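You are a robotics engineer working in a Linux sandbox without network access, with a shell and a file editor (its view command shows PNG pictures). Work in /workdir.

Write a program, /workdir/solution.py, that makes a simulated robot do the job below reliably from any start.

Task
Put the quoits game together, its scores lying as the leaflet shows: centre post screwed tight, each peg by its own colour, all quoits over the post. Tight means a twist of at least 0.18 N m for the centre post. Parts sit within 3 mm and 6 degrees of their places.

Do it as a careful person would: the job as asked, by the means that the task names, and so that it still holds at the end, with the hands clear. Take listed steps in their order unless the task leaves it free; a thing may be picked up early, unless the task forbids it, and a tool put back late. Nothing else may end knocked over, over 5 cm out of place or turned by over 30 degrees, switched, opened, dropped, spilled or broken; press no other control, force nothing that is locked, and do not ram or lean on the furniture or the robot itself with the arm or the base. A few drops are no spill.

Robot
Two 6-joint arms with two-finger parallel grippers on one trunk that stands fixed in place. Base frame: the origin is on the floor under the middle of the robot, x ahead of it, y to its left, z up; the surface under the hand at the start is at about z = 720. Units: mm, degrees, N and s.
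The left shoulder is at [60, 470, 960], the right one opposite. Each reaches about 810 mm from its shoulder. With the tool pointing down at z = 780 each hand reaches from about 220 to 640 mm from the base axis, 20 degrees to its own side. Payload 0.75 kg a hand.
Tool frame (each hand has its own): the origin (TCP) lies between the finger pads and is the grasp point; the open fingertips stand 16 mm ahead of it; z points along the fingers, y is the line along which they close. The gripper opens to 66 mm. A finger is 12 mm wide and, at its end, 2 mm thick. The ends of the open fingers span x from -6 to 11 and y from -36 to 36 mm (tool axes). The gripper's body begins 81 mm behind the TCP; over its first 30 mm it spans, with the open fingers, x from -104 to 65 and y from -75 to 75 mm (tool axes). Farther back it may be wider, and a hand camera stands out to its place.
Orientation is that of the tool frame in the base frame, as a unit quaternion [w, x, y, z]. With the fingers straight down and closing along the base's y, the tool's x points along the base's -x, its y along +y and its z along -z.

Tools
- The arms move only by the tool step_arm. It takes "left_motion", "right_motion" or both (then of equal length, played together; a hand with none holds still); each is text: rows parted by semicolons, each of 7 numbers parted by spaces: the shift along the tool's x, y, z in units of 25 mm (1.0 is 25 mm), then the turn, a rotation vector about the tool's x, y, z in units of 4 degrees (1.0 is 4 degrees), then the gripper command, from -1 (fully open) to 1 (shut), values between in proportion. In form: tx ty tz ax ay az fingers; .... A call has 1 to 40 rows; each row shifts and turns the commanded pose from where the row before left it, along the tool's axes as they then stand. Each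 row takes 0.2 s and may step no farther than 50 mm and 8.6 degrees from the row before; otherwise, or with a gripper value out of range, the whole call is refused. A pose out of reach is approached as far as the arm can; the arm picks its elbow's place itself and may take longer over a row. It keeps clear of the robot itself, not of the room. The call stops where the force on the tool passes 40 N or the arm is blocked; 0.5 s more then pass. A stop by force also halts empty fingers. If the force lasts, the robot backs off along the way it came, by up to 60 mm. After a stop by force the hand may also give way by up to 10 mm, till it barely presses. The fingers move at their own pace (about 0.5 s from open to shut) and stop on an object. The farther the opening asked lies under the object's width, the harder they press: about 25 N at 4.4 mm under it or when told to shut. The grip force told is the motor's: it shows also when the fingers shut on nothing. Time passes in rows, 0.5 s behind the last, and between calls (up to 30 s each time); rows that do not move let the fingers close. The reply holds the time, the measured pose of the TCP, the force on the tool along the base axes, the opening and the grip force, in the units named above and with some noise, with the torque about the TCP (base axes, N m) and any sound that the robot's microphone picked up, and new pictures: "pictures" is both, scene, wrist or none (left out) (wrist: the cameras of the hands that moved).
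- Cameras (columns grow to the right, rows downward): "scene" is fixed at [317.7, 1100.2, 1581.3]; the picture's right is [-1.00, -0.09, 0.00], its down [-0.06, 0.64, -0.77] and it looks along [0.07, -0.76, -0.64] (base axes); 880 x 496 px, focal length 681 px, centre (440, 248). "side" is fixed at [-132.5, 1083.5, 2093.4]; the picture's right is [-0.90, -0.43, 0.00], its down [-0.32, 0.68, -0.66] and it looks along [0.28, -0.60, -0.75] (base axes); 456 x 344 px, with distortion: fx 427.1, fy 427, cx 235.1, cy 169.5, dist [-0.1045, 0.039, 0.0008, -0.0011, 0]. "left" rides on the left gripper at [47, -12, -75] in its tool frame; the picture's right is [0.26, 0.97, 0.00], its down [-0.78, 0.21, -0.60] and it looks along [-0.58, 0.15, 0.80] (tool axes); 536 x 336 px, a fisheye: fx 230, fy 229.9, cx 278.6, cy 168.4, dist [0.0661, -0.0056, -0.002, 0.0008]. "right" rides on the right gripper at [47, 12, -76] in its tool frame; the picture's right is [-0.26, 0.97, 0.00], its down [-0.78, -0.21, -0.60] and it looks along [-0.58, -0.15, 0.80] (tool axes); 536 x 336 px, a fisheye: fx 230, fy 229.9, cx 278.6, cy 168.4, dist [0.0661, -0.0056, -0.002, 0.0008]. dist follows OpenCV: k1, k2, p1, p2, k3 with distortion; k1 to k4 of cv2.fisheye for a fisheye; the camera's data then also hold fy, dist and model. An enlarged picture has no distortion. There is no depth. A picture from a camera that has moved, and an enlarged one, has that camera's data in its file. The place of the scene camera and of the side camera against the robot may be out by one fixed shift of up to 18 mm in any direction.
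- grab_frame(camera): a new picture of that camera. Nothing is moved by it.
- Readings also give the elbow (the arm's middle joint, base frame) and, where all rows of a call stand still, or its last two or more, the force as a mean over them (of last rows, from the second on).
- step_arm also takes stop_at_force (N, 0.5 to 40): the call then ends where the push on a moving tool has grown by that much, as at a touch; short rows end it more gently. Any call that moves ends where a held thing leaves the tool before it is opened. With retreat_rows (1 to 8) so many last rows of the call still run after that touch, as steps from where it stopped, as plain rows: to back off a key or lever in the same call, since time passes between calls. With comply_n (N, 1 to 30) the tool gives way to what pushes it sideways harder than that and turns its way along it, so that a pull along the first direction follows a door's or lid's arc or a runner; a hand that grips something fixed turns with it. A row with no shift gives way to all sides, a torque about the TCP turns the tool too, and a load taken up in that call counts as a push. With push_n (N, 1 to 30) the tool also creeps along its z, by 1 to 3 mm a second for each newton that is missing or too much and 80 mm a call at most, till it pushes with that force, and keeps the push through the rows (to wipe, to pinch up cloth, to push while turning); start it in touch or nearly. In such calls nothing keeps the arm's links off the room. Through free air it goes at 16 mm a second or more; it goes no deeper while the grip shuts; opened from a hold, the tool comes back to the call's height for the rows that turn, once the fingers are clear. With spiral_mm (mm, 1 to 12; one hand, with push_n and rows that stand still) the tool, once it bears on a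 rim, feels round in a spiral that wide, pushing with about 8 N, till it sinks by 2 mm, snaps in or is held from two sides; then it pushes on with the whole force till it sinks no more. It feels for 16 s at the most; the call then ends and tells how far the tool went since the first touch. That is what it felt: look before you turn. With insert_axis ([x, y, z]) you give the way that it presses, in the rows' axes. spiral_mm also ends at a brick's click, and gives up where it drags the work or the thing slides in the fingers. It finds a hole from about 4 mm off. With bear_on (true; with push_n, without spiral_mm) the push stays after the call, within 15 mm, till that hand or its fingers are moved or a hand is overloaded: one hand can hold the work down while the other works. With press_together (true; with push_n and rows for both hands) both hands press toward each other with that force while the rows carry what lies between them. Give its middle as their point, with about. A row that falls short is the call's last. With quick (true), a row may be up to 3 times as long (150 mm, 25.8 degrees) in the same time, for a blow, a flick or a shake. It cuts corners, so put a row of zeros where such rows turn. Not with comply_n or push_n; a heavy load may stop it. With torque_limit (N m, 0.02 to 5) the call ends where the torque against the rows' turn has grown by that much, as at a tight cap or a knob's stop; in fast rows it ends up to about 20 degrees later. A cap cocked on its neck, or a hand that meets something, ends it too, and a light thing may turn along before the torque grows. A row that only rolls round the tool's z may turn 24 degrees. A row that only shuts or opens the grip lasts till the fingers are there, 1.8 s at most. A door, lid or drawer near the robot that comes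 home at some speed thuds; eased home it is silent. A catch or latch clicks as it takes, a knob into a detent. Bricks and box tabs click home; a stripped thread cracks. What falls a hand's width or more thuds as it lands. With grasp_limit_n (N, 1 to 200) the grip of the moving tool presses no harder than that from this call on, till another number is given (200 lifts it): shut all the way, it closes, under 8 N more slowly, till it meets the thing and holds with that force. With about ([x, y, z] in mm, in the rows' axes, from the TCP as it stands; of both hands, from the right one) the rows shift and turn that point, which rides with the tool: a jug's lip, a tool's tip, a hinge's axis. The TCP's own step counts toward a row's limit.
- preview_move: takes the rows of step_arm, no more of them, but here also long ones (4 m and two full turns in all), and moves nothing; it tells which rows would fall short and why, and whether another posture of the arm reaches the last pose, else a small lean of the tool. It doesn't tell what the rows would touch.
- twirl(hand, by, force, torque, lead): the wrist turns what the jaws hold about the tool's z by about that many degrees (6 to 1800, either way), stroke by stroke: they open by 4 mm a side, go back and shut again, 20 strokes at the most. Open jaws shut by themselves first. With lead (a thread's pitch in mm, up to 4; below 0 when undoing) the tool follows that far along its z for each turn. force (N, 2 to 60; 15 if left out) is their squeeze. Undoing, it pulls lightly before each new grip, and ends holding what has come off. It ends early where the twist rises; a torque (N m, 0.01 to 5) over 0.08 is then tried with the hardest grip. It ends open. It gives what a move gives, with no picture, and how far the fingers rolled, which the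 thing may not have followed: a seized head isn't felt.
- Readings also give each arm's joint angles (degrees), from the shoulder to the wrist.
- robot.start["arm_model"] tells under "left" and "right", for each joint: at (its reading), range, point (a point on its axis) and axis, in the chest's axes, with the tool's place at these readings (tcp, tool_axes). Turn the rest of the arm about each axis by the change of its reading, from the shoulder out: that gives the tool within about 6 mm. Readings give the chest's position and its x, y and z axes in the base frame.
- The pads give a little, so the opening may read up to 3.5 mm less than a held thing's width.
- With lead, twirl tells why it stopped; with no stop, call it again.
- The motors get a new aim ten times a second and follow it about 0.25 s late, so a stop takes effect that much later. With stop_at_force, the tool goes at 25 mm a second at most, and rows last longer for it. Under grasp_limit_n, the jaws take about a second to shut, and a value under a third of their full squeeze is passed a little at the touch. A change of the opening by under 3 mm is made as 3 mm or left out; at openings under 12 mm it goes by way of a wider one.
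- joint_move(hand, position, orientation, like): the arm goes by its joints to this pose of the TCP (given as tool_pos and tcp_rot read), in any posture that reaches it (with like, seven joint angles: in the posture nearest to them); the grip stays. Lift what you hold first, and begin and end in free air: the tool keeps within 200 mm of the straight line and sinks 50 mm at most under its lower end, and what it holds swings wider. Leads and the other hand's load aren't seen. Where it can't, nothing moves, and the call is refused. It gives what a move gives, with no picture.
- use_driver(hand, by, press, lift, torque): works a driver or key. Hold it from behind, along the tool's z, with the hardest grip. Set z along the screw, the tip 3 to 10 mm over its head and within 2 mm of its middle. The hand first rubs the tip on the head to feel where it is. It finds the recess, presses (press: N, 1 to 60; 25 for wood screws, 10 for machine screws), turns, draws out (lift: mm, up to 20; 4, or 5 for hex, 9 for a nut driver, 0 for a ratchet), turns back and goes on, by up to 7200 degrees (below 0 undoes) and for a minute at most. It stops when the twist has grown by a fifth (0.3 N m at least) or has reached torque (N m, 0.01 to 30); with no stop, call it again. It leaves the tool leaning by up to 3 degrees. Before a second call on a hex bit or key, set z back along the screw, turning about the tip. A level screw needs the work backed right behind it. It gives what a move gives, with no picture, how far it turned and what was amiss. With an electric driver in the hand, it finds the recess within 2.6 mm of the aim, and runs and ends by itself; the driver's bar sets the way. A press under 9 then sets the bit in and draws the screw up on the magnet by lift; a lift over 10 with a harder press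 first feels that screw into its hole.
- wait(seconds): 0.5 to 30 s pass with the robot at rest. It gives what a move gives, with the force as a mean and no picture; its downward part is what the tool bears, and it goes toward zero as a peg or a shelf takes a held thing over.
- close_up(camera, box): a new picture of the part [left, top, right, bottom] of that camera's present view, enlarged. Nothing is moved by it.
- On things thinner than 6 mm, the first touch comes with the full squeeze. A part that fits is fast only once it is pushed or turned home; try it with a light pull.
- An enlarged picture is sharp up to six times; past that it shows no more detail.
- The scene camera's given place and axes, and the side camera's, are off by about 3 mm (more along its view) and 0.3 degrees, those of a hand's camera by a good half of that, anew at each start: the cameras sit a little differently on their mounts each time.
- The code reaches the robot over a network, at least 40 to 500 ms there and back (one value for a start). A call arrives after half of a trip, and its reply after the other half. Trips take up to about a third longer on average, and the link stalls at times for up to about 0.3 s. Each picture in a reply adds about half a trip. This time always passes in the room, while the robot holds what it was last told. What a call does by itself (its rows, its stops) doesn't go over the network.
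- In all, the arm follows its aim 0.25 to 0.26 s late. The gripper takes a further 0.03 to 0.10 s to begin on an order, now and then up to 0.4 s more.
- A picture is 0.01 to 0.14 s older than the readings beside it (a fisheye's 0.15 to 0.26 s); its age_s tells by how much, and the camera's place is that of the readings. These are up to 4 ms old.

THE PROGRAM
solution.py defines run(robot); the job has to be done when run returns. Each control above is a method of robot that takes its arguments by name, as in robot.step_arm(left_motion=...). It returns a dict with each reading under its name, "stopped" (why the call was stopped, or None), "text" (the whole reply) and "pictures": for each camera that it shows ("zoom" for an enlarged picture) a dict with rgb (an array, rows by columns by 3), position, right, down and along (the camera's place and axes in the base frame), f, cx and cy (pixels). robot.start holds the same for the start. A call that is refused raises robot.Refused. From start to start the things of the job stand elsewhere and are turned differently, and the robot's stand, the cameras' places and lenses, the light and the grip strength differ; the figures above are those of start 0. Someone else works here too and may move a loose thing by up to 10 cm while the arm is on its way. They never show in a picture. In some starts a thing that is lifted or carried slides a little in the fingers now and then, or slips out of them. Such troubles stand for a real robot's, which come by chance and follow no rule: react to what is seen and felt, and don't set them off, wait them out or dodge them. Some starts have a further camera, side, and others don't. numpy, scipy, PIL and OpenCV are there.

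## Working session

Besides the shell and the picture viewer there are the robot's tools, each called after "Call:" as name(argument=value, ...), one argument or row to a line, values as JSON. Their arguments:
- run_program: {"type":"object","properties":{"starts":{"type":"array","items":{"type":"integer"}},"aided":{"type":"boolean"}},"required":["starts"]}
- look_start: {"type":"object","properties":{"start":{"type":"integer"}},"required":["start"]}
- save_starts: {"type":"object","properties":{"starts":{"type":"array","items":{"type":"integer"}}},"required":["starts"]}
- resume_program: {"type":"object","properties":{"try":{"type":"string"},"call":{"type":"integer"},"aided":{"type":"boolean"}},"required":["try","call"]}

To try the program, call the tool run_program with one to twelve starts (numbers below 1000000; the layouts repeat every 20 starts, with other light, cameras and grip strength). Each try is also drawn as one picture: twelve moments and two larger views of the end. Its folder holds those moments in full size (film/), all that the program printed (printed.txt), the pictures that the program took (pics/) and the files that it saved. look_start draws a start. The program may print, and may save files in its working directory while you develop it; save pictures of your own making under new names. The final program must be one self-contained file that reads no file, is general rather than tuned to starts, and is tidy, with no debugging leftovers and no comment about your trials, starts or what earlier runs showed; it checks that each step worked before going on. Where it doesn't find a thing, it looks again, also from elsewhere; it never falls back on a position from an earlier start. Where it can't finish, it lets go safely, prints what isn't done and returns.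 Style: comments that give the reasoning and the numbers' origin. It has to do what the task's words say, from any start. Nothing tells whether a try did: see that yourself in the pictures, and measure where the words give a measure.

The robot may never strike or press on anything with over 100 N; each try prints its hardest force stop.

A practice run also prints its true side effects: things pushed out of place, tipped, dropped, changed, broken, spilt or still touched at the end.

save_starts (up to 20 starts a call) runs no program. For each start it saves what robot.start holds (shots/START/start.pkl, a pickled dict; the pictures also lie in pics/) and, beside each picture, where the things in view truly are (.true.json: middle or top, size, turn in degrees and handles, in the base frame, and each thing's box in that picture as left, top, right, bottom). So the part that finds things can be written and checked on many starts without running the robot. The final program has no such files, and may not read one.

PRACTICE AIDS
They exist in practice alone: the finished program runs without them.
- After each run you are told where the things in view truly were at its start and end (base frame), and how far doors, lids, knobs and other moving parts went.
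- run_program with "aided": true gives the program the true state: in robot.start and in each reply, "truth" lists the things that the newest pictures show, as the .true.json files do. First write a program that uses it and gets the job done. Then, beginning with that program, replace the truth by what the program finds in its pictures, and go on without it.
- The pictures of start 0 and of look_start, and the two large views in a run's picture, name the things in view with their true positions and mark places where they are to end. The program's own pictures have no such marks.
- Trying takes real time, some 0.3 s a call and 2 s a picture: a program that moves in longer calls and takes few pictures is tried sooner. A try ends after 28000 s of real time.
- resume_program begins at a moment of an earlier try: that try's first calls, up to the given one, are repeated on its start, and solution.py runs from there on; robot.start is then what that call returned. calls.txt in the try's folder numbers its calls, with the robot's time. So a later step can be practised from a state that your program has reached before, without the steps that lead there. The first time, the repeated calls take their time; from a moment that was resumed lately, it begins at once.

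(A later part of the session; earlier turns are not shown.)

Call:
run_program(
  starts=[200,201,202,203,204,205,206,207,208,209,210,211],
)

```text
start 200: the program ran to its end; ended at 1328 s after 620 calls; force stops 0; side effects: none; picture: runs/059_start200/film.png
truly, at the start (base frame, mm): lower cross bar middle [369.0, 209.0, 739.0], turned 39.0 degrees; upper cross bar middle [477.0, -68.0, 732.0], turned 92.0 degrees; red quoit peg middle [531.0, 349.0, 772.0], turned -91.0 degrees; blue quoit peg middle [532.0, 453.0, 772.0], turned -91.0 degrees; green quoit peg middle [530.0, 297.0, 772.0], turned -91.0 degrees; yellow quoit peg middle [531.0, 401.0, 772.0], turned -91.0 degrees; rope quoit middle [300.0, -295.0, 727.0], turned -121.0 degrees; rope quoit middle [420.0, -275.0, 727.0], turned -90.0 degrees; rope quoit middle [560.0, -363.0, 727.0], turned 111.0 degrees; centre post middle [328.0, 406.0, 733.0], turned 123.0 degrees; leaflet middle [765.0, 44.0, 853.0], turned -103.0 degrees
truly, at the end (base frame, mm): lower cross bar middle [409.0, 204.0, 739.0], turned 176.0 degrees; upper cross bar middle [410.0, 204.0, 732.0], turned -94.0 degrees; red quoit peg middle [526.0, 197.0, 771.0], turned 55.0 degrees; blue quoit peg middle [291.0, 211.0, 770.0], turned 53.0 degrees; green quoit peg middle [402.0, 87.0, 770.0], turned 147.0 degrees; yellow quoit peg middle [417.0, 322.0, 770.0], turned 161.0 degrees; rope quoit middle [410.0, 204.0, 751.0], turned 41.0 degrees; rope quoit middle [411.0, 204.0, 765.0], turned -92.0 degrees; rope quoit middle [410.0, 203.0, 779.0], turned -117.0 degrees; centre post middle [409.0, 204.0, 795.0], turned -168.0 degrees
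The post took a twist of about 0.31 N m.
The game is put together.

start 201: the program ran to its end; ended at 1292 s after 633 calls; force stops 0; side effects: none; picture: runs/059_start201/film.png
truly, at the start (base frame, mm): lower cross bar middle [373.0, 15.0, 739.0], turned -63.0 degrees; upper cross bar middle [534.0, -21.0, 732.0], turned -87.0 degrees; red quoit peg middle [462.0, 355.0, 772.0], turned -87.0 degrees; blue quoit peg middle [457.0, 459.0, 772.0], turned -87.0 degrees; green quoit peg middle [465.0, 303.0, 772.0], turned -87.0 degrees; yellow quoit peg middle [460.0, 407.0, 772.0], turned -87.0 degrees; rope quoit middle [354.0, -358.0, 727.0], turned -113.0 degrees; rope quoit middle [478.0, -234.0, 727.0], turned 104.0 degrees; rope quoit middle [656.0, -194.0, 727.0], turned 22.0 degrees; centre post middle [299.0, 205.0, 733.0], turned -168.0 degrees; leaflet middle [721.0, 145.0, 853.0], turned -86.0 degrees
truly, at the end (base frame, mm): lower cross bar middle [406.0, 166.0, 739.0], turned -75.0 degrees; upper cross bar middle [405.0, 166.0, 732.0], turned 15.0 degrees; red quoit peg middle [375.0, 280.0, 770.0], turned 47.0 degrees; blue quoit peg middle [435.0, 52.0, 770.0], turned -145.0 degrees; green quoit peg middle [519.0, 196.0, 770.0], turned 167.0 degrees; yellow quoit peg middle [292.0, 136.0, 770.0], turned -43.0 degrees; rope quoit middle [408.0, 166.0, 751.0], turned -112.0 degrees; rope quoit middle [407.0, 165.0, 765.0], turned -91.0 degrees; rope quoit middle [407.0, 165.0, 779.0], turned 51.0 degrees; centre post middle [406.0, 166.0, 795.0], turned 74.0 degrees
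The post took a twist of about 0.37 N m.
The game is put together.

start 202: the program ran to its end; ended at 1077 s after 533 calls; force stops 0; side effects: none; picture: runs/059_start202/film.png
truly, at the start (base frame, mm): lower cross bar middle [362.0, 70.0, 739.0], turned -100.0 degrees; upper cross bar middle [583.0, 70.0, 732.0], turned -83.0 degrees; red quoit peg middle [539.0, 367.0, 772.0], turned -90.0 degrees; blue quoit peg middle [540.0, 471.0, 772.0], turned -90.0 degrees; green quoit peg middle [539.0, 315.0, 772.0], turned -90.0 degrees; yellow quoit peg middle [540.0, 419.0, 772.0], turned -90.0 degrees; rope quoit middle [319.0, -220.0, 727.0], turned 108.0 degrees; rope quoit middle [483.0, -191.0, 727.0], turned 55.0 degrees; rope quoit middle [636.0, -292.0, 727.0], turned 161.0 degrees; centre post middle [330.0, 311.0, 733.0], turned -77.0 degrees
truly, at the end (base frame, mm): lower cross bar middle [354.0, 81.0, 739.0], turned -45.0 degrees; upper cross bar middle [354.0, 81.0, 732.0], turned 45.0 degrees; red quoit peg middle [270.0, 164.0, 770.0], turned 31.0 degrees; blue quoit peg middle [437.0, -3.0, 770.0], turned -121.0 degrees; green quoit peg middle [438.0, 164.0, 770.0], turned -32.0 degrees; yellow quoit peg middle [271.0, -3.0, 770.0], turned 119.0 degrees; rope quoit middle [353.0, 81.0, 751.0], turned -146.0 degrees; rope quoit middle [355.0, 83.0, 765.0], turned 40.0 degrees; rope quoit middle [353.0, 81.0, 779.0], turned 176.0 degrees; centre post middle [354.0, 81.0, 795.0], turned 90.0 degrees
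The post took a twist of about 0.31 N m.
The game is put together.

start 203: the program ran to its end; ended at 1294 s after 624 calls; force stops 0; side effects: none; picture: runs/059_start203/film.png
truly, at the start (base frame, mm): lower cross bar middle [519.0, 17.0, 739.0], turned 9.0 degrees; upper cross bar middle [552.0, -201.0, 732.0], turned -2.0 degrees; red quoit peg middle [531.0, 310.0, 772.0], turned -89.0 degrees; blue quoit peg middle [529.0, 414.0, 772.0], turned -89.0 degrees; green quoit peg middle [532.0, 258.0, 772.0], turned -89.0 degrees; yellow quoit peg middle [530.0, 362.0, 772.0], turned -89.0 degrees; rope quoit middle [324.0, -359.0, 727.0], turned 163.0 degrees; rope quoit middle [504.0, -323.0, 727.0], turned 147.0 degrees; rope quoit middle [692.0, -387.0, 727.0], turned -97.0 degrees; centre post middle [384.0, 137.0, 733.0], turned 51.0 degrees
truly, at the end (base frame, mm): lower cross bar middle [357.0, 86.0, 739.0], turned -48.0 degrees; upper cross bar middle [357.0, 86.0, 732.0], turned 42.0 degrees; red quoit peg middle [278.0, 174.0, 770.0], turned 29.0 degrees; blue quoit peg middle [435.0, -2.0, 770.0], turned -125.0 degrees; green quoit peg middle [445.0, 165.0, 770.0], turned 179.0 degrees; yellow quoit peg middle [269.0, 8.0, 770.0], turned 129.0 degrees; rope quoit middle [357.0, 85.0, 751.0], turned 85.0 degrees; rope quoit middle [359.0, 85.0, 765.0], turned -111.0 degrees; rope quoit middle [355.0, 87.0, 779.0], turned -55.0 degrees; centre post middle [357.0, 86.0, 795.0], turned 113.0 degrees
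The post took a twist of about 0.30 N m.
The game is put together.

start 204: the program ran to its end; ended at 1271 s after 658 calls; force stops 0; side effects: none; picture: runs/059_start204/film.png
truly, at the start (base frame, mm): lower cross bar middle [347.0, 73.0, 739.0], turned -169.0 degrees; upper cross bar middle [354.0, -65.0, 732.0], turned 8.0 degrees; red quoit peg middle [350.0, 436.0, 772.0], turned -83.0 degrees; blue quoit peg middle [338.0, 539.0, 772.0], turned -83.0 degrees; green quoit peg middle [356.0, 384.0, 772.0], turned -83.0 degrees; yellow quoit peg middle [344.0, 487.0, 772.0], turned -83.0 degrees; rope quoit middle [225.0, -282.0, 727.0], turned -31.0 degrees; rope quoit middle [352.0, -216.0, 727.0], turned -42.0 degrees; rope quoit middle [651.0, -110.0, 727.0], turned -34.0 degrees; centre post middle [267.0, 270.0, 733.0], turned -44.0 degrees; leaflet middle [626.0, 228.0, 853.0], turned -84.0 degrees
truly, at the end (base frame, mm): lower cross bar middle [349.0, 113.0, 739.0], turned 133.0 degrees; upper cross bar middle [348.0, 113.0, 732.0], turned -137.0 degrees; red quoit peg middle [430.0, 27.0, 770.0], turned -146.0 degrees; blue quoit peg middle [268.0, 199.0, 770.0], turned -116.0 degrees; green quoit peg middle [262.0, 32.0, 770.0], turned 155.0 degrees; yellow quoit peg middle [434.0, 194.0, 770.0], turned -36.0 degrees; rope quoit middle [350.0, 112.0, 751.0], turned -152.0 degrees; rope quoit middle [347.0, 113.0, 765.0], turned 62.0 degrees; rope quoit middle [350.0, 112.0, 779.0], turned 5.0 degrees; centre post middle [349.0, 113.0, 795.0], turned 146.0 degrees
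The post took a twist of about 0.30 N m.
The game is put together.

start 205: the program ran to its end; ended at 1432 s after 723 calls; force stops 0; side effects: none; picture: runs/059_start205/film.png
truly, at the start (base frame, mm): lower cross bar middle [436.0, 135.0, 739.0], turned 2.0 degrees; upper cross bar middle [241.0, -92.0, 732.0], turned -90.0 degrees; red quoit peg middle [487.0, 319.0, 772.0], turned -88.0 degrees; blue quoit peg middle [484.0, 423.0, 772.0], turned -88.0 degrees; green quoit peg middle [489.0, 267.0, 772.0], turned -88.0 degrees; yellow quoit peg middle [485.0, 371.0, 772.0], turned -88.0 degrees; rope quoit middle [397.0, -21.0, 727.0], turned 23.0 degrees; rope quoit middle [473.0, -163.0, 727.0], turned -86.0 degrees; rope quoit middle [579.0, -313.0, 727.0], turned 165.0 degrees; centre post middle [344.0, 348.0, 733.0], turned -171.0 degrees
truly, at the end (base frame, mm): lower cross bar middle [399.0, 170.0, 739.0], turned -2.0 degrees; upper cross bar middle [399.0, 170.0, 732.0], turned 89.0 degrees; red quoit peg middle [281.0, 176.0, 770.0], turned 30.0 degrees; blue quoit peg middle [517.0, 165.0, 770.0], turned 72.0 degrees; green quoit peg middle [402.0, 289.0, 770.0], turned 0.0 degrees; yellow quoit peg middle [396.0, 53.0, 770.0], turned 149.0 degrees; rope quoit middle [399.0, 172.0, 751.0], turned 141.0 degrees; rope quoit middle [399.0, 171.0, 765.0], turned 4.0 degrees; rope quoit middle [399.0, 171.0, 779.0], turned -92.0 degrees; centre post middle [399.0, 170.0, 795.0], turned 75.0 degrees
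quoit 2: the quoit 2 is not where it was
The post took a twist of about 0.30 N m.
The game is put together.

start 206: the program ran to its end; ended at 1357 s after 667 calls; force stops 0; side effects: none; picture: runs/059_start206/film.png
truly, at the start (base frame, mm): lower cross bar middle [383.0, 53.0, 739.0], turned 39.0 degrees; upper cross bar middle [419.0, -133.0, 732.0], turned 23.0 degrees; red quoit peg middle [458.0, 265.0, 772.0], turned -86.0 degrees; blue quoit peg middle [452.0, 368.0, 772.0], turned -86.0 degrees; green quoit peg middle [462.0, 213.0, 772.0], turned -86.0 degrees; yellow quoit peg middle [455.0, 316.0, 772.0], turned -86.0 degrees; rope quoit middle [298.0, -322.0, 727.0], turned -102.0 degrees; rope quoit middle [435.0, -350.0, 727.0], turned -40.0 degrees; rope quoit middle [716.0, -301.0, 727.0], turned 42.0 degrees; centre post middle [357.0, 279.0, 733.0], turned 11.0 degrees; leaflet middle [743.0, 41.0, 853.0], turned -93.0 degrees
truly, at the end (base frame, mm): lower cross bar middle [365.0, 81.0, 739.0], turned -180.0 degrees; upper cross bar middle [364.0, 81.0, 732.0], turned -89.0 degrees; red quoit peg middle [482.0, 82.0, 770.0], turned 37.0 degrees; blue quoit peg middle [247.0, 81.0, 770.0], turned -162.0 degrees; green quoit peg middle [366.0, -37.0, 770.0], turned -180.0 degrees; yellow quoit peg middle [363.0, 199.0, 770.0], turned -10.0 degrees; rope quoit middle [365.0, 81.0, 751.0], turned 169.0 degrees; rope quoit middle [366.0, 82.0, 765.0], turned -86.0 degrees; rope quoit middle [366.0, 81.0, 779.0], turned 57.0 degrees; centre post middle [365.0, 81.0, 795.0], turned 104.0 degrees
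The post took a twist of about 0.28 N m.
The game is put together.

start 207: the program ran to its end; ended at 1393 s after 697 calls; force stops 0; side effects: none; picture: runs/059_start207/film.png
truly, at the start (base frame, mm): lower cross bar middle [322.0, 168.0, 739.0], turned -7.0 degrees; upper cross bar middle [372.0, -4.0, 732.0], turned 47.0 degrees; red quoit peg middle [436.0, 339.0, 772.0], turned -87.0 degrees; blue quoit peg middle [430.0, 443.0, 772.0], turned -87.0 degrees; green quoit peg middle [438.0, 287.0, 772.0], turned -87.0 degrees; yellow quoit peg middle [433.0, 391.0, 772.0], turned -87.0 degrees; rope quoit middle [254.0, -284.0, 727.0], turned 118.0 degrees; rope quoit middle [410.0, -262.0, 727.0], turned -109.0 degrees; rope quoit middle [697.0, -221.0, 727.0], turned 17.0 degrees; centre post middle [220.0, 328.0, 733.0], turned 85.0 degrees; leaflet middle [655.0, 144.0, 853.0], turned -89.0 degrees
truly, at the end (base frame, mm): lower cross bar middle [348.0, 88.0, 739.0], turned -136.0 degrees; upper cross bar middle [348.0, 88.0, 732.0], turned -45.0 degrees; red quoit peg middle [434.0, 169.0, 770.0], turned 31.0 degrees; blue quoit peg middle [263.0, 6.0, 770.0], turned 2.0 degrees; green quoit peg middle [431.0, 4.0, 770.0], turned 147.0 degrees; yellow quoit peg middle [265.0, 172.0, 770.0], turned -49.0 degrees; rope quoit middle [348.0, 86.0, 751.0], turned 11.0 degrees; rope quoit middle [349.0, 85.0, 765.0], turned -5.0 degrees; rope quoit middle [348.0, 88.0, 779.0], turned 74.0 degrees; centre post middle [348.0, 88.0, 795.0], turned 70.0 degrees
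upper bar: the upper bar is not where it was
The post took a twist of about 0.30 N m.
The game is put together.

start 208: the program ran to its end; ended at 1201 s after 578 calls; force stops 0; side effects: none; picture: runs/059_start208/film.png
truly, at the start (base frame, mm): lower cross bar middle [453.0, 261.0, 739.0], turned -88.0 degrees; upper cross bar middle [492.0, -28.0, 732.0], turned -9.0 degrees; red quoit peg middle [539.0, 345.0, 772.0], turned -96.0 degrees; blue quoit peg middle [549.0, 448.0, 772.0], turned -96.0 degrees; green quoit peg middle [534.0, 293.0, 772.0], turned -96.0 degrees; yellow quoit peg middle [544.0, 396.0, 772.0], turned -96.0 degrees; rope quoit middle [282.0, -295.0, 727.0], turned -99.0 degrees; rope quoit middle [378.0, -173.0, 727.0], turned -43.0 degrees; rope quoit middle [542.0, -243.0, 727.0], turned -48.0 degrees; centre post middle [338.0, 220.0, 733.0], turned -85.0 degrees
truly, at the end (base frame, mm): lower cross bar middle [346.0, 93.0, 739.0], turned -45.0 degrees; upper cross bar middle [346.0, 92.0, 732.0], turned 45.0 degrees; red quoit peg middle [262.0, 176.0, 770.0], turned 24.0 degrees; blue quoit peg middle [429.0, 10.0, 770.0], turned -109.0 degrees; green quoit peg middle [429.0, 176.0, 770.0], turned -36.0 degrees; yellow quoit peg middle [262.0, 9.0, 770.0], turned -65.0 degrees; rope quoit middle [347.0, 92.0, 751.0], turned 170.0 degrees; rope quoit middle [344.0, 94.0, 765.0], turned 47.0 degrees; rope quoit middle [347.0, 93.0, 779.0], turned -62.0 degrees; centre post middle [346.0, 93.0, 795.0], turned -85.0 degrees
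The post took a twist of about 0.35 N m.
The game is put together.

start 209: the program ran to its end; ended at 1447 s after 672 calls; force stops 0; side effects: none; picture: runs/059_start209/film.png
truly, at the start (base frame, mm): lower cross bar middle [426.0, -50.0, 739.0], turned -57.0 degrees; upper cross bar middle [602.0, -104.0, 732.0], turned -89.0 degrees; red quoit peg middle [587.0, 251.0, 772.0], turned -96.0 degrees; blue quoit peg middle [597.0, 354.0, 772.0], turned -96.0 degrees; green quoit peg middle [582.0, 199.0, 772.0], turned -96.0 degrees; yellow quoit peg middle [592.0, 302.0, 772.0], turned -96.0 degrees; rope quoit middle [360.0, -385.0, 727.0], turned 141.0 degrees; rope quoit middle [379.0, -243.0, 727.0], turned -81.0 degrees; rope quoit middle [570.0, -350.0, 727.0], turned 105.0 degrees; centre post middle [454.0, 154.0, 733.0], turned -36.0 degrees
truly, at the end (base frame, mm): lower cross bar middle [396.0, 242.0, 739.0], turned 45.0 degrees; upper cross bar middle [396.0, 242.0, 732.0], turned 135.0 degrees; red quoit peg middle [312.0, 159.0, 770.0], turned -142.0 degrees; blue quoit peg middle [478.0, 326.0, 770.0], turned -112.0 degrees; green quoit peg middle [313.0, 325.0, 770.0], turned 174.0 degrees; yellow quoit peg middle [480.0, 159.0, 770.0], turned 160.0 degrees; rope quoit middle [395.0, 241.0, 751.0], turned -144.0 degrees; rope quoit middle [394.0, 242.0, 765.0], turned -36.0 degrees; rope quoit middle [394.0, 243.0, 779.0], turned -105.0 degrees; centre post middle [396.0, 242.0, 795.0], turned 115.0 degrees
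The post took a twist of about 0.28 N m.
The game is put together.

start 210: the program ran to its end; ended at 1264 s after 620 calls; force stops 0; side effects: none; picture: runs/059_start210/film.png
truly, at the start (base frame, mm): lower cross bar middle [337.0, 77.0, 739.0], turned 88.0 degrees; upper cross bar middle [553.0, -8.0, 732.0], turned -105.0 degrees; red quoit peg middle [537.0, 264.0, 772.0], turned -92.0 degrees; blue quoit peg middle [541.0, 368.0, 772.0], turned -92.0 degrees; green quoit peg middle [535.0, 212.0, 772.0], turned -92.0 degrees; yellow quoit peg middle [539.0, 316.0, 772.0], turned -92.0 degrees; rope quoit middle [377.0, -179.0, 727.0], turned -176.0 degrees; rope quoit middle [361.0, -329.0, 727.0], turned -59.0 degrees; rope quoit middle [523.0, -261.0, 727.0], turned 87.0 degrees; centre post middle [437.0, 181.0, 733.0], turned 144.0 degrees
truly, at the end (base frame, mm): lower cross bar middle [347.0, 101.0, 739.0], turned 133.0 degrees; upper cross bar middle [347.0, 101.0, 732.0], turned -137.0 degrees; red quoit peg middle [427.0, 14.0, 770.0], turned -149.0 degrees; blue quoit peg middle [267.0, 188.0, 770.0], turned -145.0 degrees; green quoit peg middle [261.0, 20.0, 770.0], turned 148.0 degrees; yellow quoit peg middle [433.0, 182.0, 770.0], turned 160.0 degrees; rope quoit middle [347.0, 102.0, 765.0], turned -88.0 degrees; rope quoit middle [347.0, 100.0, 751.0], turned -121.0 degrees; rope quoit middle [348.0, 100.0, 779.0], turned 175.0 degrees; centre post middle [347.0, 101.0, 795.0], turned -80.0 degrees
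The post took a twist of about 0.33 N m.
The game is put together.

start 211: the program ran to its end; ended at 1115 s after 554 calls; force stops 0; side effects: none; picture: runs/059_start211/film.png
truly, at the start (base frame, mm): lower cross bar middle [436.0, -31.0, 739.0], turned -93.0 degrees; upper cross bar middle [320.0, 60.0, 732.0], turned 106.0 degrees; red quoit peg middle [559.0, 231.0, 772.0], turned -97.0 degrees; blue quoit peg middle [572.0, 334.0, 772.0], turned -97.0 degrees; green quoit peg middle [553.0, 179.0, 772.0], turned -97.0 degrees; yellow quoit peg middle [565.0, 283.0, 772.0], turned -97.0 degrees; rope quoit middle [298.0, -301.0, 727.0], turned -98.0 degrees; rope quoit middle [441.0, -379.0, 727.0], turned -49.0 degrees; rope quoit middle [552.0, -96.0, 727.0], turned -15.0 degrees; centre post middle [352.0, 264.0, 733.0], turned -53.0 degrees; leaflet middle [770.0, -100.0, 853.0], turned -106.0 degrees
truly, at the end (base frame, mm): lower cross bar middle [363.0, 103.0, 739.0], turned 44.0 degrees; upper cross bar middle [363.0, 103.0, 732.0], turned 134.0 degrees; red quoit peg middle [277.0, 22.0, 770.0], turned -158.0 degrees; blue quoit peg middle [448.0, 185.0, 770.0], turned -129.0 degrees; green quoit peg middle [281.0, 188.0, 770.0], turned -22.0 degrees; yellow quoit peg middle [444.0, 18.0, 770.0], turned -171.0 degrees; rope quoit middle [361.0, 102.0, 751.0], turned 37.0 degrees; rope quoit middle [362.0, 102.0, 765.0], turned 85.0 degrees; rope quoit middle [362.0, 103.0, 779.0], turned -16.0 degrees; centre post middle [363.0, 103.0, 795.0], turned -66.0 degrees
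The post took a twist of about 0.38 N m.
The game is put together.
```

Call:
run_program(
  starts=[212,213,214,215,216,217,218,219,227,229,234,238],
)

```text
start 212: the program ran to its end; ended at 1133 s after 575 calls; force stops 0; side effects: none; picture: runs/060_start212/film.png
truly, at the start (base frame, mm): lower cross bar middle [447.0, 28.0, 739.0], turned -84.0 degrees; upper cross bar middle [507.0, -174.0, 732.0], turned 5.0 degrees; red quoit peg middle [490.0, 323.0, 772.0], turned -85.0 degrees; blue quoit peg middle [482.0, 427.0, 772.0], turned -85.0 degrees; green quoit peg middle [494.0, 272.0, 772.0], turned -85.0 degrees; yellow quoit peg middle [486.0, 375.0, 772.0], turned -85.0 degrees; rope quoit middle [355.0, -401.0, 727.0], turned 86.0 degrees; rope quoit middle [506.0, -289.0, 727.0], turned -72.0 degrees; rope quoit middle [699.0, -355.0, 727.0], turned -119.0 degrees; centre post middle [340.0, 274.0, 733.0], turned 94.0 degrees
truly, at the end (base frame, mm): lower cross bar middle [351.0, 80.0, 739.0], turned -46.0 degrees; upper cross bar middle [351.0, 80.0, 732.0], turned 45.0 degrees; red quoit peg middle [268.0, 165.0, 770.0], turned 20.0 degrees; blue quoit peg middle [433.0, -4.0, 770.0], turned -117.0 degrees; green quoit peg middle [435.0, 163.0, 770.0], turned -175.0 degrees; yellow quoit peg middle [267.0, -2.0, 770.0], turned 132.0 degrees; rope quoit middle [348.0, 78.0, 751.0], turned -125.0 degrees; rope quoit middle [351.0, 80.0, 765.0], turned 33.0 degrees; rope quoit middle [350.0, 82.0, 779.0], turned -75.0 degrees; centre post middle [351.0, 80.0, 795.0], turned 84.0 degrees
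centre post: the left arm stopped: stopped in row 7 (left hand): the held thing left the tool; the commanded pose is now the measured one
The post took a twist of about 0.28 N m.
The game is put together.

start 213: the program ran to its end; ended at 1049 s after 526 calls; force stops 0; side effects: none; picture: runs/060_start213/film.png
truly, at the start (base frame, mm): lower cross bar middle [353.0, 237.0, 739.0], turned -11.0 degrees; upper cross bar middle [358.0, -66.0, 732.0], turned 2.0 degrees; red quoit peg middle [491.0, 403.0, 772.0], turned -91.0 degrees; blue quoit peg middle [493.0, 507.0, 772.0], turned -91.0 degrees; green quoit peg middle [490.0, 351.0, 772.0], turned -91.0 degrees; yellow quoit peg middle [492.0, 455.0, 772.0], turned -91.0 degrees; rope quoit middle [295.0, -252.0, 727.0], turned 0.0 degrees; rope quoit middle [417.0, -264.0, 727.0], turned -22.0 degrees; rope quoit middle [561.0, -226.0, 727.0], turned -95.0 degrees; centre post middle [335.0, 429.0, 733.0], turned -96.0 degrees; leaflet middle [644.0, 110.0, 853.0], turned -99.0 degrees
truly, at the end (base frame, mm): lower cross bar middle [349.0, 104.0, 739.0], turned 132.0 degrees; upper cross bar middle [349.0, 104.0, 732.0], turned -137.0 degrees; red quoit peg middle [428.0, 17.0, 770.0], turned -139.0 degrees; blue quoit peg middle [270.0, 192.0, 770.0], turned 55.0 degrees; green quoit peg middle [262.0, 24.0, 770.0], turned 131.0 degrees; yellow quoit peg middle [435.0, 185.0, 770.0], turned 146.0 degrees; rope quoit middle [348.0, 102.0, 751.0], turned 117.0 degrees; rope quoit middle [349.0, 104.0, 765.0], turned -71.0 degrees; rope quoit middle [350.0, 103.0, 779.0], turned -113.0 degrees; centre post middle [349.0, 104.0, 795.0], turned 103.0 degrees
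The post took a twist of about 0.29 N m.
The game is put together.

start 214: the program ran to its end; ended at 1174 s after 564 calls; force stops 0; side effects: none; picture: runs/060_start214/film.png
truly, at the start (base frame, mm): lower cross bar middle [310.0, 72.0, 739.0], turned -132.0 degrees; upper cross bar middle [400.0, -109.0, 732.0], turned -177.0 degrees; red quoit peg middle [431.0, 327.0, 772.0], turned -90.0 degrees; blue quoit peg middle [432.0, 431.0, 772.0], turned -90.0 degrees; green quoit peg middle [431.0, 275.0, 772.0], turned -90.0 degrees; yellow quoit peg middle [431.0, 379.0, 772.0], turned -90.0 degrees; rope quoit middle [230.0, -339.0, 727.0], turned -148.0 degrees; rope quoit middle [360.0, -223.0, 727.0], turned 179.0 degrees; rope quoit middle [493.0, -222.0, 727.0], turned 160.0 degrees; centre post middle [273.0, 370.0, 733.0], turned 109.0 degrees; leaflet middle [597.0, 183.0, 853.0], turned -93.0 degrees
truly, at the end (base frame, mm): lower cross bar middle [326.0, 81.0, 739.0], turned -46.0 degrees; upper cross bar middle [325.0, 81.0, 732.0], turned 44.0 degrees; red quoit peg middle [244.0, 166.0, 770.0], turned 29.0 degrees; blue quoit peg middle [407.0, -4.0, 770.0], turned 31.0 degrees; green quoit peg middle [411.0, 162.0, 770.0], turned -16.0 degrees; yellow quoit peg middle [240.0, -1.0, 770.0], turned -65.0 degrees; rope quoit middle [325.0, 80.0, 751.0], turned 92.0 degrees; rope quoit middle [325.0, 80.0, 765.0], turned 118.0 degrees; rope quoit middle [325.0, 80.0, 779.0], turned -126.0 degrees; centre post middle [326.0, 81.0, 795.0], turned 58.0 degrees
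The post took a twist of about 0.35 N m.
The game is put together.

start 215: the program ran to its end; ended at 1614 s after 775 calls; force stops 0; side effects: none; picture: runs/060_start215/film.png
truly, at the start (base frame, mm): lower cross bar middle [546.0, -23.0, 739.0], turned 88.0 degrees; upper cross bar middle [459.0, -223.0, 732.0], turned -177.0 degrees; red quoit peg middle [510.0, 234.0, 772.0], turned -89.0 degrees; blue quoit peg middle [508.0, 338.0, 772.0], turned -89.0 degrees; green quoit peg middle [511.0, 182.0, 772.0], turned -89.0 degrees; yellow quoit peg middle [509.0, 286.0, 772.0], turned -89.0 degrees; rope quoit middle [325.0, -463.0, 727.0], turned 33.0 degrees; rope quoit middle [336.0, -326.0, 727.0], turned -77.0 degrees; rope quoit middle [489.0, -370.0, 727.0], turned 106.0 degrees; centre post middle [379.0, 99.0, 733.0], turned -138.0 degrees
truly, at the end (base frame, mm): lower cross bar middle [323.0, 63.0, 739.0], turned 130.0 degrees; upper cross bar middle [324.0, 63.0, 732.0], turned -139.0 degrees; red quoit peg middle [400.0, -27.0, 770.0], turned 178.0 degrees; blue quoit peg middle [247.0, 153.0, 770.0], turned 27.0 degrees; green quoit peg middle [234.0, -14.0, 770.0], turned 147.0 degrees; yellow quoit peg middle [413.0, 140.0, 770.0], turned -18.0 degrees; rope quoit middle [322.0, 62.0, 751.0], turned -46.0 degrees; rope quoit middle [324.0, 61.0, 765.0], turned -173.0 degrees; rope quoit middle [322.0, 61.0, 779.0], turned -124.0 degrees; centre post middle [323.0, 63.0, 795.0], turned 43.0 degrees
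centre post: the centre post is not where it was
The post took a twist of about 0.35 N m.
The game is put together.

start 216: the program ran to its end; ended at 1169 s after 573 calls; force stops 0; side effects: none; picture: runs/060_start216/film.png
truly, at the start (base frame, mm): lower cross bar middle [294.0, 91.0, 739.0], turned 102.0 degrees; upper cross bar middle [497.0, 146.0, 732.0], turned -142.0 degrees; red quoit peg middle [493.0, 359.0, 772.0], turned -84.0 degrees; blue quoit peg middle [483.0, 462.0, 772.0], turned -84.0 degrees; green quoit peg middle [499.0, 307.0, 772.0], turned -84.0 degrees; yellow quoit peg middle [488.0, 410.0, 772.0], turned -84.0 degrees; rope quoit middle [309.0, -131.0, 727.0], turned 8.0 degrees; rope quoit middle [509.0, -386.0, 727.0], turned 39.0 degrees; rope quoit middle [656.0, -200.0, 727.0], turned 93.0 degrees; centre post middle [403.0, 302.0, 733.0], turned 176.0 degrees
truly, at the end (base frame, mm): lower cross bar middle [344.0, 95.0, 739.0], turned 135.0 degrees; upper cross bar middle [343.0, 96.0, 732.0], turned -135.0 degrees; red quoit peg middle [426.0, 12.0, 770.0], turned -145.0 degrees; blue quoit peg middle [261.0, 180.0, 770.0], turned 20.0 degrees; green quoit peg middle [259.0, 13.0, 770.0], turned 140.0 degrees; yellow quoit peg middle [427.0, 179.0, 770.0], turned -27.0 degrees; rope quoit middle [344.0, 93.0, 751.0], turned -70.0 degrees; rope quoit middle [344.0, 97.0, 765.0], turned 159.0 degrees; rope quoit middle [345.0, 95.0, 779.0], turned 122.0 degrees; centre post middle [344.0, 95.0, 795.0], turned -80.0 degrees
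The post took a twist of about 0.29 N m.
The game is put together.

start 217: the program ran to its end; ended at 1235 s after 661 calls; force stops 0; side effects: none; picture: runs/060_start217/film.png
truly, at the start (base frame, mm): lower cross bar middle [357.0, 94.0, 739.0], turned -123.0 degrees; upper cross bar middle [517.0, 183.0, 732.0], turned 101.0 degrees; red quoit peg middle [479.0, 434.0, 772.0], turned -84.0 degrees; blue quoit peg middle [469.0, 538.0, 772.0], turned -84.0 degrees; green quoit peg middle [484.0, 383.0, 772.0], turned -84.0 degrees; yellow quoit peg middle [474.0, 486.0, 772.0], turned -84.0 degrees; rope quoit middle [327.0, -257.0, 727.0], turned 20.0 degrees; rope quoit middle [500.0, -274.0, 727.0], turned -166.0 degrees; rope quoit middle [633.0, -174.0, 727.0], turned -62.0 degrees; centre post middle [292.0, 388.0, 733.0], turned -4.0 degrees; leaflet middle [717.0, 268.0, 853.0], turned -80.0 degrees
truly, at the end (base frame, mm): lower cross bar middle [355.0, 98.0, 739.0], turned -127.0 degrees; upper cross bar middle [355.0, 98.0, 732.0], turned -36.0 degrees; red quoit peg middle [426.0, 192.0, 770.0], turned 42.0 degrees; blue quoit peg middle [283.0, 5.0, 770.0], turned -146.0 degrees; green quoit peg middle [449.0, 28.0, 770.0], turned -32.0 degrees; yellow quoit peg middle [260.0, 169.0, 770.0], turned 138.0 degrees; rope quoit middle [355.0, 99.0, 751.0], turned -47.0 degrees; rope quoit middle [354.0, 98.0, 765.0], turned 173.0 degrees; rope quoit middle [354.0, 99.0, 779.0], turned -23.0 degrees; centre post middle [355.0, 98.0, 795.0], turned -80.0 degrees
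upper bar: the upper bar has shifted in the fingers
The post took a twist of about 0.29 N m.
The game is put together.

start 218: the program ran to its end; ended at 1074 s after 536 calls; force stops 0; side effects: none; picture: runs/060_start218/film.png
truly, at the start (base frame, mm): lower cross bar middle [449.0, 293.0, 739.0], turned -81.0 degrees; upper cross bar middle [575.0, -49.0, 732.0], turned 90.0 degrees; red quoit peg middle [539.0, 342.0, 772.0], turned -90.0 degrees; blue quoit peg middle [539.0, 446.0, 772.0], turned -90.0 degrees; green quoit peg middle [539.0, 290.0, 772.0], turned -90.0 degrees; yellow quoit peg middle [539.0, 394.0, 772.0], turned -90.0 degrees; rope quoit middle [391.0, -343.0, 727.0], turned 36.0 degrees; rope quoit middle [393.0, -40.0, 727.0], turned 94.0 degrees; rope quoit middle [658.0, -281.0, 727.0], turned -70.0 degrees; centre post middle [342.0, 284.0, 733.0], turned -57.0 degrees
truly, at the end (base frame, mm): lower cross bar middle [366.0, 112.0, 739.0], turned -47.0 degrees; upper cross bar middle [366.0, 112.0, 732.0], turned 43.0 degrees; red quoit peg middle [285.0, 198.0, 770.0], turned -136.0 degrees; blue quoit peg middle [446.0, 26.0, 770.0], turned -123.0 degrees; green quoit peg middle [452.0, 193.0, 770.0], turned 163.0 degrees; yellow quoit peg middle [280.0, 32.0, 770.0], turned 133.0 degrees; rope quoit middle [367.0, 113.0, 751.0], turned 169.0 degrees; rope quoit middle [368.0, 112.0, 765.0], turned 2.0 degrees; rope quoit middle [367.0, 113.0, 779.0], turned -43.0 degrees; centre post middle [366.0, 112.0, 795.0], turned 133.0 degrees
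The post took a twist of about 0.35 N m.
The game is put together.

start 219: the program ran to its end; ended at 1285 s after 688 calls; force stops 0; side effects: none; picture: runs/060_start219/film.png
truly, at the start (base frame, mm): lower cross bar middle [334.0, 7.0, 739.0], turned 80.0 degrees; upper cross bar middle [566.0, -75.0, 732.0], turned 128.0 degrees; red quoit peg middle [534.0, 199.0, 772.0], turned -92.0 degrees; blue quoit peg middle [537.0, 303.0, 772.0], turned -92.0 degrees; green quoit peg middle [532.0, 147.0, 772.0], turned -92.0 degrees; yellow quoit peg middle [535.0, 251.0, 772.0], turned -92.0 degrees; rope quoit middle [307.0, -387.0, 727.0], turned 36.0 degrees; rope quoit middle [491.0, -312.0, 727.0], turned -134.0 degrees; rope quoit middle [687.0, -326.0, 727.0], turned 97.0 degrees; centre post middle [313.0, 253.0, 733.0], turned -51.0 degrees
truly, at the end (base frame, mm): lower cross bar middle [346.0, 92.0, 739.0], turned 130.0 degrees; upper cross bar middle [346.0, 92.0, 732.0], turned -139.0 degrees; red quoit peg middle [422.0, 1.0, 770.0], turned -143.0 degrees; blue quoit peg middle [271.0, 183.0, 770.0], turned 23.0 degrees; green quoit peg middle [257.0, 16.0, 770.0], turned -48.0 degrees; yellow quoit peg middle [436.0, 169.0, 770.0], turned 176.0 degrees; rope quoit middle [346.0, 93.0, 751.0], turned -150.0 degrees; rope quoit middle [349.0, 92.0, 765.0], turned -170.0 degrees; rope quoit middle [346.0, 92.0, 779.0], turned 152.0 degrees; centre post middle [346.0, 92.0, 795.0], turned 66.0 degrees; ant moat middle [456.0, 858.0, 731.0], turned -92.0 degrees
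The post took a twist of about 0.30 N m.
The game is put together.

start 227: the program ran to its end; ended at 1275 s after 662 calls; force stops 0; side effects: none; picture: runs/060_start227/film.png
truly, at the start (base frame, mm): lower cross bar middle [322.0, 168.0, 739.0], turned -7.0 degrees; upper cross bar middle [372.0, -4.0, 732.0], turned 47.0 degrees; red quoit peg middle [436.0, 339.0, 772.0], turned -87.0 degrees; blue quoit peg middle [430.0, 443.0, 772.0], turned -87.0 degrees; green quoit peg middle [438.0, 287.0, 772.0], turned -87.0 degrees; yellow quoit peg middle [433.0, 391.0, 772.0], turned -87.0 degrees; rope quoit middle [254.0, -284.0, 727.0], turned 118.0 degrees; rope quoit middle [410.0, -262.0, 727.0], turned -109.0 degrees; rope quoit middle [697.0, -221.0, 727.0], turned 17.0 degrees; centre post middle [220.0, 328.0, 733.0], turned 85.0 degrees; leaflet middle [655.0, 144.0, 853.0], turned -89.0 degrees
truly, at the end (base frame, mm): lower cross bar middle [349.0, 85.0, 739.0], turned -136.0 degrees; upper cross bar middle [349.0, 85.0, 732.0], turned -45.0 degrees; red quoit peg middle [433.0, 167.0, 770.0], turned 32.0 degrees; blue quoit peg middle [265.0, 2.0, 770.0], turned 2.0 degrees; green quoit peg middle [433.0, 2.0, 770.0], turned 147.0 degrees; yellow quoit peg middle [266.0, 168.0, 770.0], turned -45.0 degrees; rope quoit middle [349.0, 83.0, 751.0], turned 12.0 degrees; rope quoit middle [350.0, 85.0, 765.0], turned -5.0 degrees; rope quoit middle [350.0, 86.0, 779.0], turned 76.0 degrees; centre post middle [349.0, 85.0, 795.0], turned 68.0 degrees
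The post took a twist of about 0.30 N m.
The game is put together.

start 229: the program ran to its end; ended at 1372 s after 673 calls; force stops 0; side effects: none; picture: runs/060_start229/film.png
truly, at the start (base frame, mm): lower cross bar middle [426.0, -50.0, 739.0], turned -57.0 degrees; upper cross bar middle [602.0, -104.0, 732.0], turned -89.0 degrees; red quoit peg middle [587.0, 251.0, 772.0], turned -96.0 degrees; blue quoit peg middle [597.0, 354.0, 772.0], turned -96.0 degrees; green quoit peg middle [583.0, 199.0, 772.0], turned -96.0 degrees; yellow quoit peg middle [592.0, 302.0, 772.0], turned -96.0 degrees; rope quoit middle [360.0, -385.0, 727.0], turned 141.0 degrees; rope quoit middle [379.0, -243.0, 727.0], turned -81.0 degrees; rope quoit middle [570.0, -350.0, 727.0], turned 105.0 degrees; centre post middle [454.0, 154.0, 733.0], turned -36.0 degrees; ant moat middle [551.0, 913.0, 731.0], turned -96.0 degrees
truly, at the end (base frame, mm): lower cross bar middle [394.0, 228.0, 739.0], turned 47.0 degrees; upper cross bar middle [394.0, 228.0, 732.0], turned 137.0 degrees; red quoit peg middle [313.0, 141.0, 770.0], turned 26.0 degrees; blue quoit peg middle [474.0, 314.0, 770.0], turned -110.0 degrees; green quoit peg middle [308.0, 308.0, 770.0], turned 164.0 degrees; yellow quoit peg middle [480.0, 148.0, 770.0], turned -31.0 degrees; rope quoit middle [395.0, 229.0, 751.0], turned -68.0 degrees; rope quoit middle [395.0, 230.0, 765.0], turned -34.0 degrees; rope quoit middle [395.0, 228.0, 779.0], turned 137.0 degrees; centre post middle [394.0, 228.0, 795.0], turned 113.0 degrees
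upper bar: the target has got out of reach
upper bar: the upper bar is not where it was
The post took a twist of about 0.28 N m.
The game is put together.

start 234: the program ran to its end; ended at 1362 s after 762 calls; force stops 0; side effects: none; picture: runs/060_start234/film.png
truly, at the start (base frame, mm): lower cross bar middle [310.0, 72.0, 739.0], turned -132.0 degrees; upper cross bar middle [400.0, -109.0, 732.0], turned -177.0 degrees; red quoit peg middle [431.0, 327.0, 772.0], turned -90.0 degrees; blue quoit peg middle [432.0, 431.0, 772.0], turned -90.0 degrees; green quoit peg middle [431.0, 275.0, 772.0], turned -90.0 degrees; yellow quoit peg middle [432.0, 379.0, 772.0], turned -90.0 degrees; rope quoit middle [230.0, -339.0, 727.0], turned -148.0 degrees; rope quoit middle [360.0, -223.0, 727.0], turned 179.0 degrees; rope quoit middle [493.0, -222.0, 727.0], turned 160.0 degrees; centre post middle [273.0, 370.0, 733.0], turned 109.0 degrees; leaflet middle [597.0, 183.0, 853.0], turned -93.0 degrees
truly, at the end (base frame, mm): lower cross bar middle [318.0, 102.0, 739.0], turned -53.0 degrees; upper cross bar middle [319.0, 102.0, 732.0], turned 37.0 degrees; red quoit peg middle [247.0, 196.0, 770.0], turned -145.0 degrees; blue quoit peg middle [389.0, 8.0, 771.0], turned 51.0 degrees; green quoit peg middle [413.0, 174.0, 770.0], turned 174.0 degrees; yellow quoit peg middle [225.0, 31.0, 770.0], turned 126.0 degrees; rope quoit middle [318.0, 103.0, 751.0], turned 100.0 degrees; rope quoit middle [319.0, 103.0, 765.0], turned 126.0 degrees; rope quoit middle [320.0, 104.0, 779.0], turned -103.0 degrees; centre post middle [318.0, 102.0, 795.0], turned -110.0 degrees
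upper bar: the left arm stopped: stopped in row 6 (left hand): the held thing left the tool; the commanded pose is now the measured one
centre post: the centre post is not where it was
The post took a twist of about 0.28 N m.
The game is put together.

start 238: the program ran to its end; ended at 1336 s after 681 calls; force stops 0; side effects: none; picture: runs/060_start238/film.png
truly, at the start (base frame, mm): lower cross bar middle [449.0, 293.0, 739.0], turned -81.0 degrees; upper cross bar middle [575.0, -49.0, 732.0], turned 90.0 degrees; red quoit peg middle [539.0, 342.0, 772.0], turned -90.0 degrees; blue quoit peg middle [539.0, 446.0, 772.0], turned -90.0 degrees; green quoit peg middle [539.0, 290.0, 772.0], turned -90.0 degrees; yellow quoit peg middle [539.0, 394.0, 772.0], turned -90.0 degrees; rope quoit middle [391.0, -343.0, 727.0], turned 36.0 degrees; rope quoit middle [393.0, -40.0, 727.0], turned 94.0 degrees; rope quoit middle [658.0, -281.0, 727.0], turned -70.0 degrees; centre post middle [342.0, 284.0, 733.0], turned -57.0 degrees
truly, at the end (base frame, mm): lower cross bar middle [358.0, 114.0, 739.0], turned -53.0 degrees; upper cross bar middle [358.0, 114.0, 732.0], turned 38.0 degrees; red quoit peg middle [287.0, 208.0, 770.0], turned 38.0 degrees; blue quoit peg middle [430.0, 21.0, 770.0], turned -39.0 degrees; green quoit peg middle [451.0, 186.0, 770.0], turned 156.0 degrees; yellow quoit peg middle [265.0, 42.0, 770.0], turned -54.0 degrees; rope quoit middle [356.0, 111.0, 751.0], turned 178.0 degrees; rope quoit middle [357.0, 115.0, 765.0], turned 162.0 degrees; rope quoit middle [359.0, 115.0, 779.0], turned -33.0 degrees; centre post middle [358.0, 114.0, 795.0], turned 128.0 degrees
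upper bar: the upper bar has shifted in the fingers
upper bar: no arm can move the upper bar
upper bar: the upper bar is not where it was
The post took a twist of about 0.29 N m.
The game is put together.
```

```bash
cd /workdir && cat > /tmp/chk.py <<'EOF'
import numpy as np
# start: lower x y yaw | upper x y yaw | red, blue, green, yellow (x y z) | post x y
D="""200 409 204 176 410 204 -94 526 197 771 291 211 770 402 87 770 417 322 770 409 204
201 406 166 -75 405 166 15 375 280 770 435 52 770 519 196 770 292 136 770 406 166
202 354 81 -45 354 81 45 270 164 770 437 -3 770 438 164 770 271 -3 770 354 81
203 357 86 -48 357 86 42 278 174 770 435 -2 770 445 165 770 269 8 770 357 86
204 349 113 133 348 113 -137 430 27 770 268 199 770 262 32 770 434 194 770 349 113
205 399 170 -2 399 170 89 281 176 770 517 165 770 402 289 770 396 53 770 399 170
206 365 81 -180 364 81 -89 482 82 770 247 81 770 366 -37 770 363 199 770 365 81
207 348 88 -136 348 88 -45 434 169 770 263 6 770 431 4 770 265 172 770 348 88
208 346 93 -45 346 92 45 262 176 770 429 10 770 429 176 770 262 9 770 346 93
209 396 242 45 396 242 135 312 159 770 478 326 770 313 325 770 480 159 770 396 242
210 347 101 133 347 101 -137 427 14 770 267 188 770 261 20 770 433 182 770 347 101
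211 363 103 44 363 103 134 277 22 770 448 185 770 281 188 770 444 18 770 363 103
212 351 80 -46 351 80 45 268 165 770 433 -4 770 435 163 770 267 -2 770 351 80
213 349 104 132 349 104 -137 428 17 770 270 192 770 262 24 770 435 185 770 349 104
214 326 81 -46 325 81 44 244 166 770 407 -4 770 411 162 770 240 -1 770 326 81
215 323 63 130 324 63 -139 400 -27 770 247 153 770 234 -14 770 413 140 770 323 63
216 344 95 135 343 96 -135 426 12 770 261 180 770 259 13 770 427 179 770 344 95
217 355 98 -127 355 98 -36 426 192 770 283 5 770 449 28 770 260 169 770 355 98
218 366 112 -47 366 112 43 285 198 770 446 26 770 452 193 770 280 32 770 366 112
219 346 92 130 346 92 -139 422 1 770 271 183 770 257 16 770 436 169 770 346 92
227 349 85 -136 349 85 -45 433 167 770 265 2 770 433 2 770 266 168 770 349 85
229 394 228 47 394 228 137 313 141 770 474 314 770 308 308 770 480 148 770 394 228
234 318 102 -53 319 102 37 247 196 770 389 8 771 413 174 770 225 31 770 318 102
238 358 114 -53 358 114 38 287 208 770 430 21 770 451 186 770 265 42 770 358 114"""
w=[];a=[]
for l in D.split('\n'):
    v=np.array(l.split(),float); c=v[1:3]; u=lambda d:np.array([np.cos(np.radians(d)),np.sin(np.radians(d))])
    P=v[7:19].reshape(4,3); T=[c-118*u(v[3]),c+118*u(v[3]),v[4:6]+118*u(v[6]),v[4:6]-118*u(v[6])]
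    w.append(max([np.linalg.norm(p-[*t,770]) for p,t in zip(P,T)]+[np.linalg.norm(v[4:6]-c),np.linalg.norm(v[19:21]-c)])); a.append(abs((v[6]-v[3]-90+180)%360-180))
print(len(w),'tries; worst offset %.1f mm (values rounded to 1 mm / 1 deg), worst bar angle %.0f deg'%(max(w),max(a)))
EOF
python3 /tmp/chk.py; cmp solution.py final_059.py && echo "solution.py = tested version"; grep -n -i -E "dbg|open\(|truth|pickle|/workdir|start [0-9]|trial|earlier run|TODO" solution.py; python3 -m pyflakes solution.py 2>&1 | head -3; grep -c "" solution.py; grep -h -i -E "thud|left the tool" runs/059_*/calls.txt runs/060_*/calls.txt | cut -c1-200 | head
```

```text
24 tries; worst offset 1.9 mm (values rounded to 1 mm / 1 deg), worst bar angle 1 deg
solution.py = tested version
python3.13: No module named pyflakes
2261
```

View /workdir/runs/060_start234/film.png

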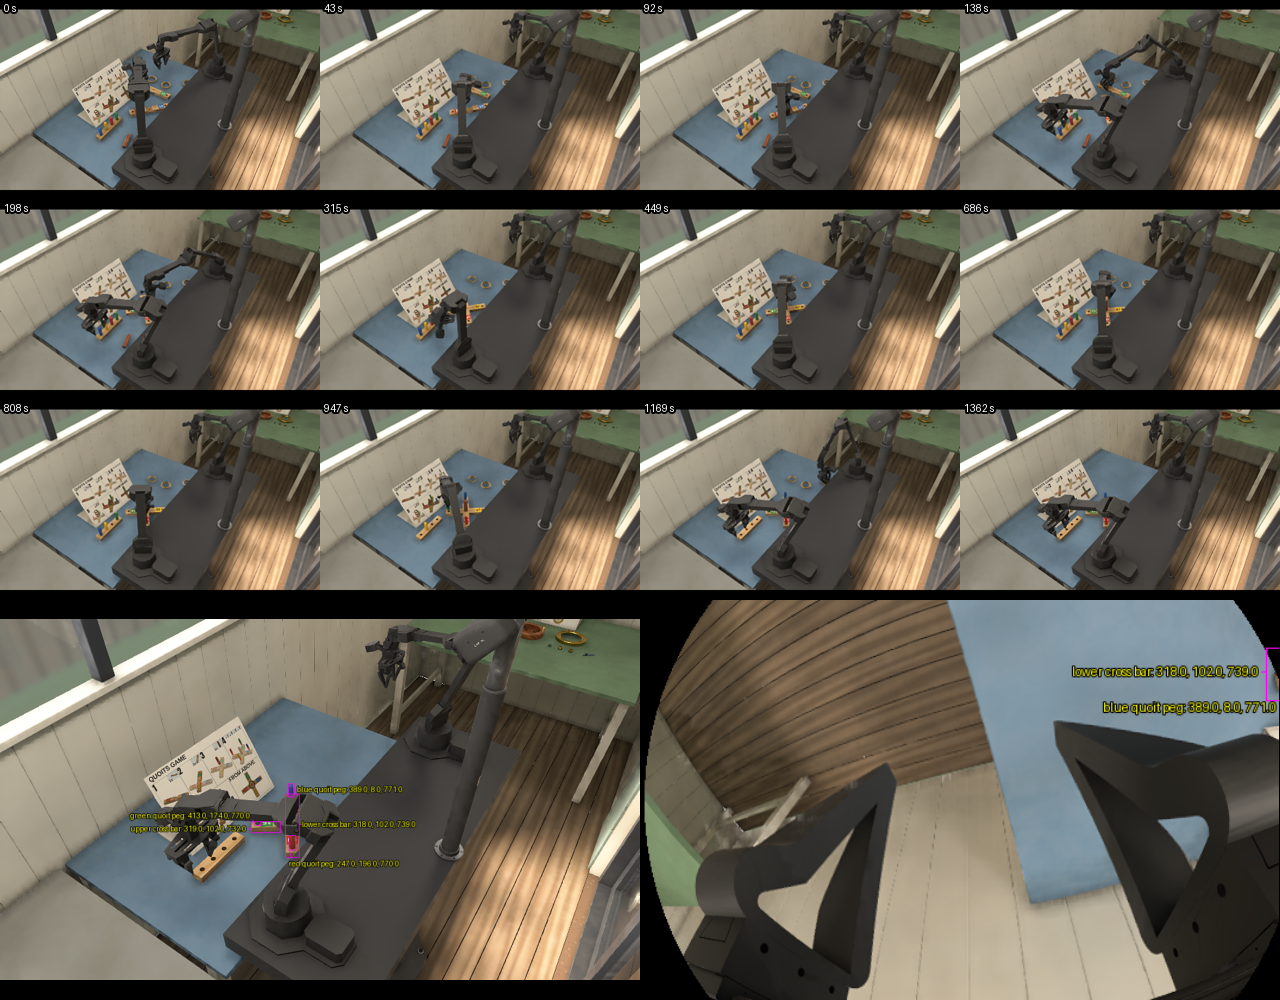

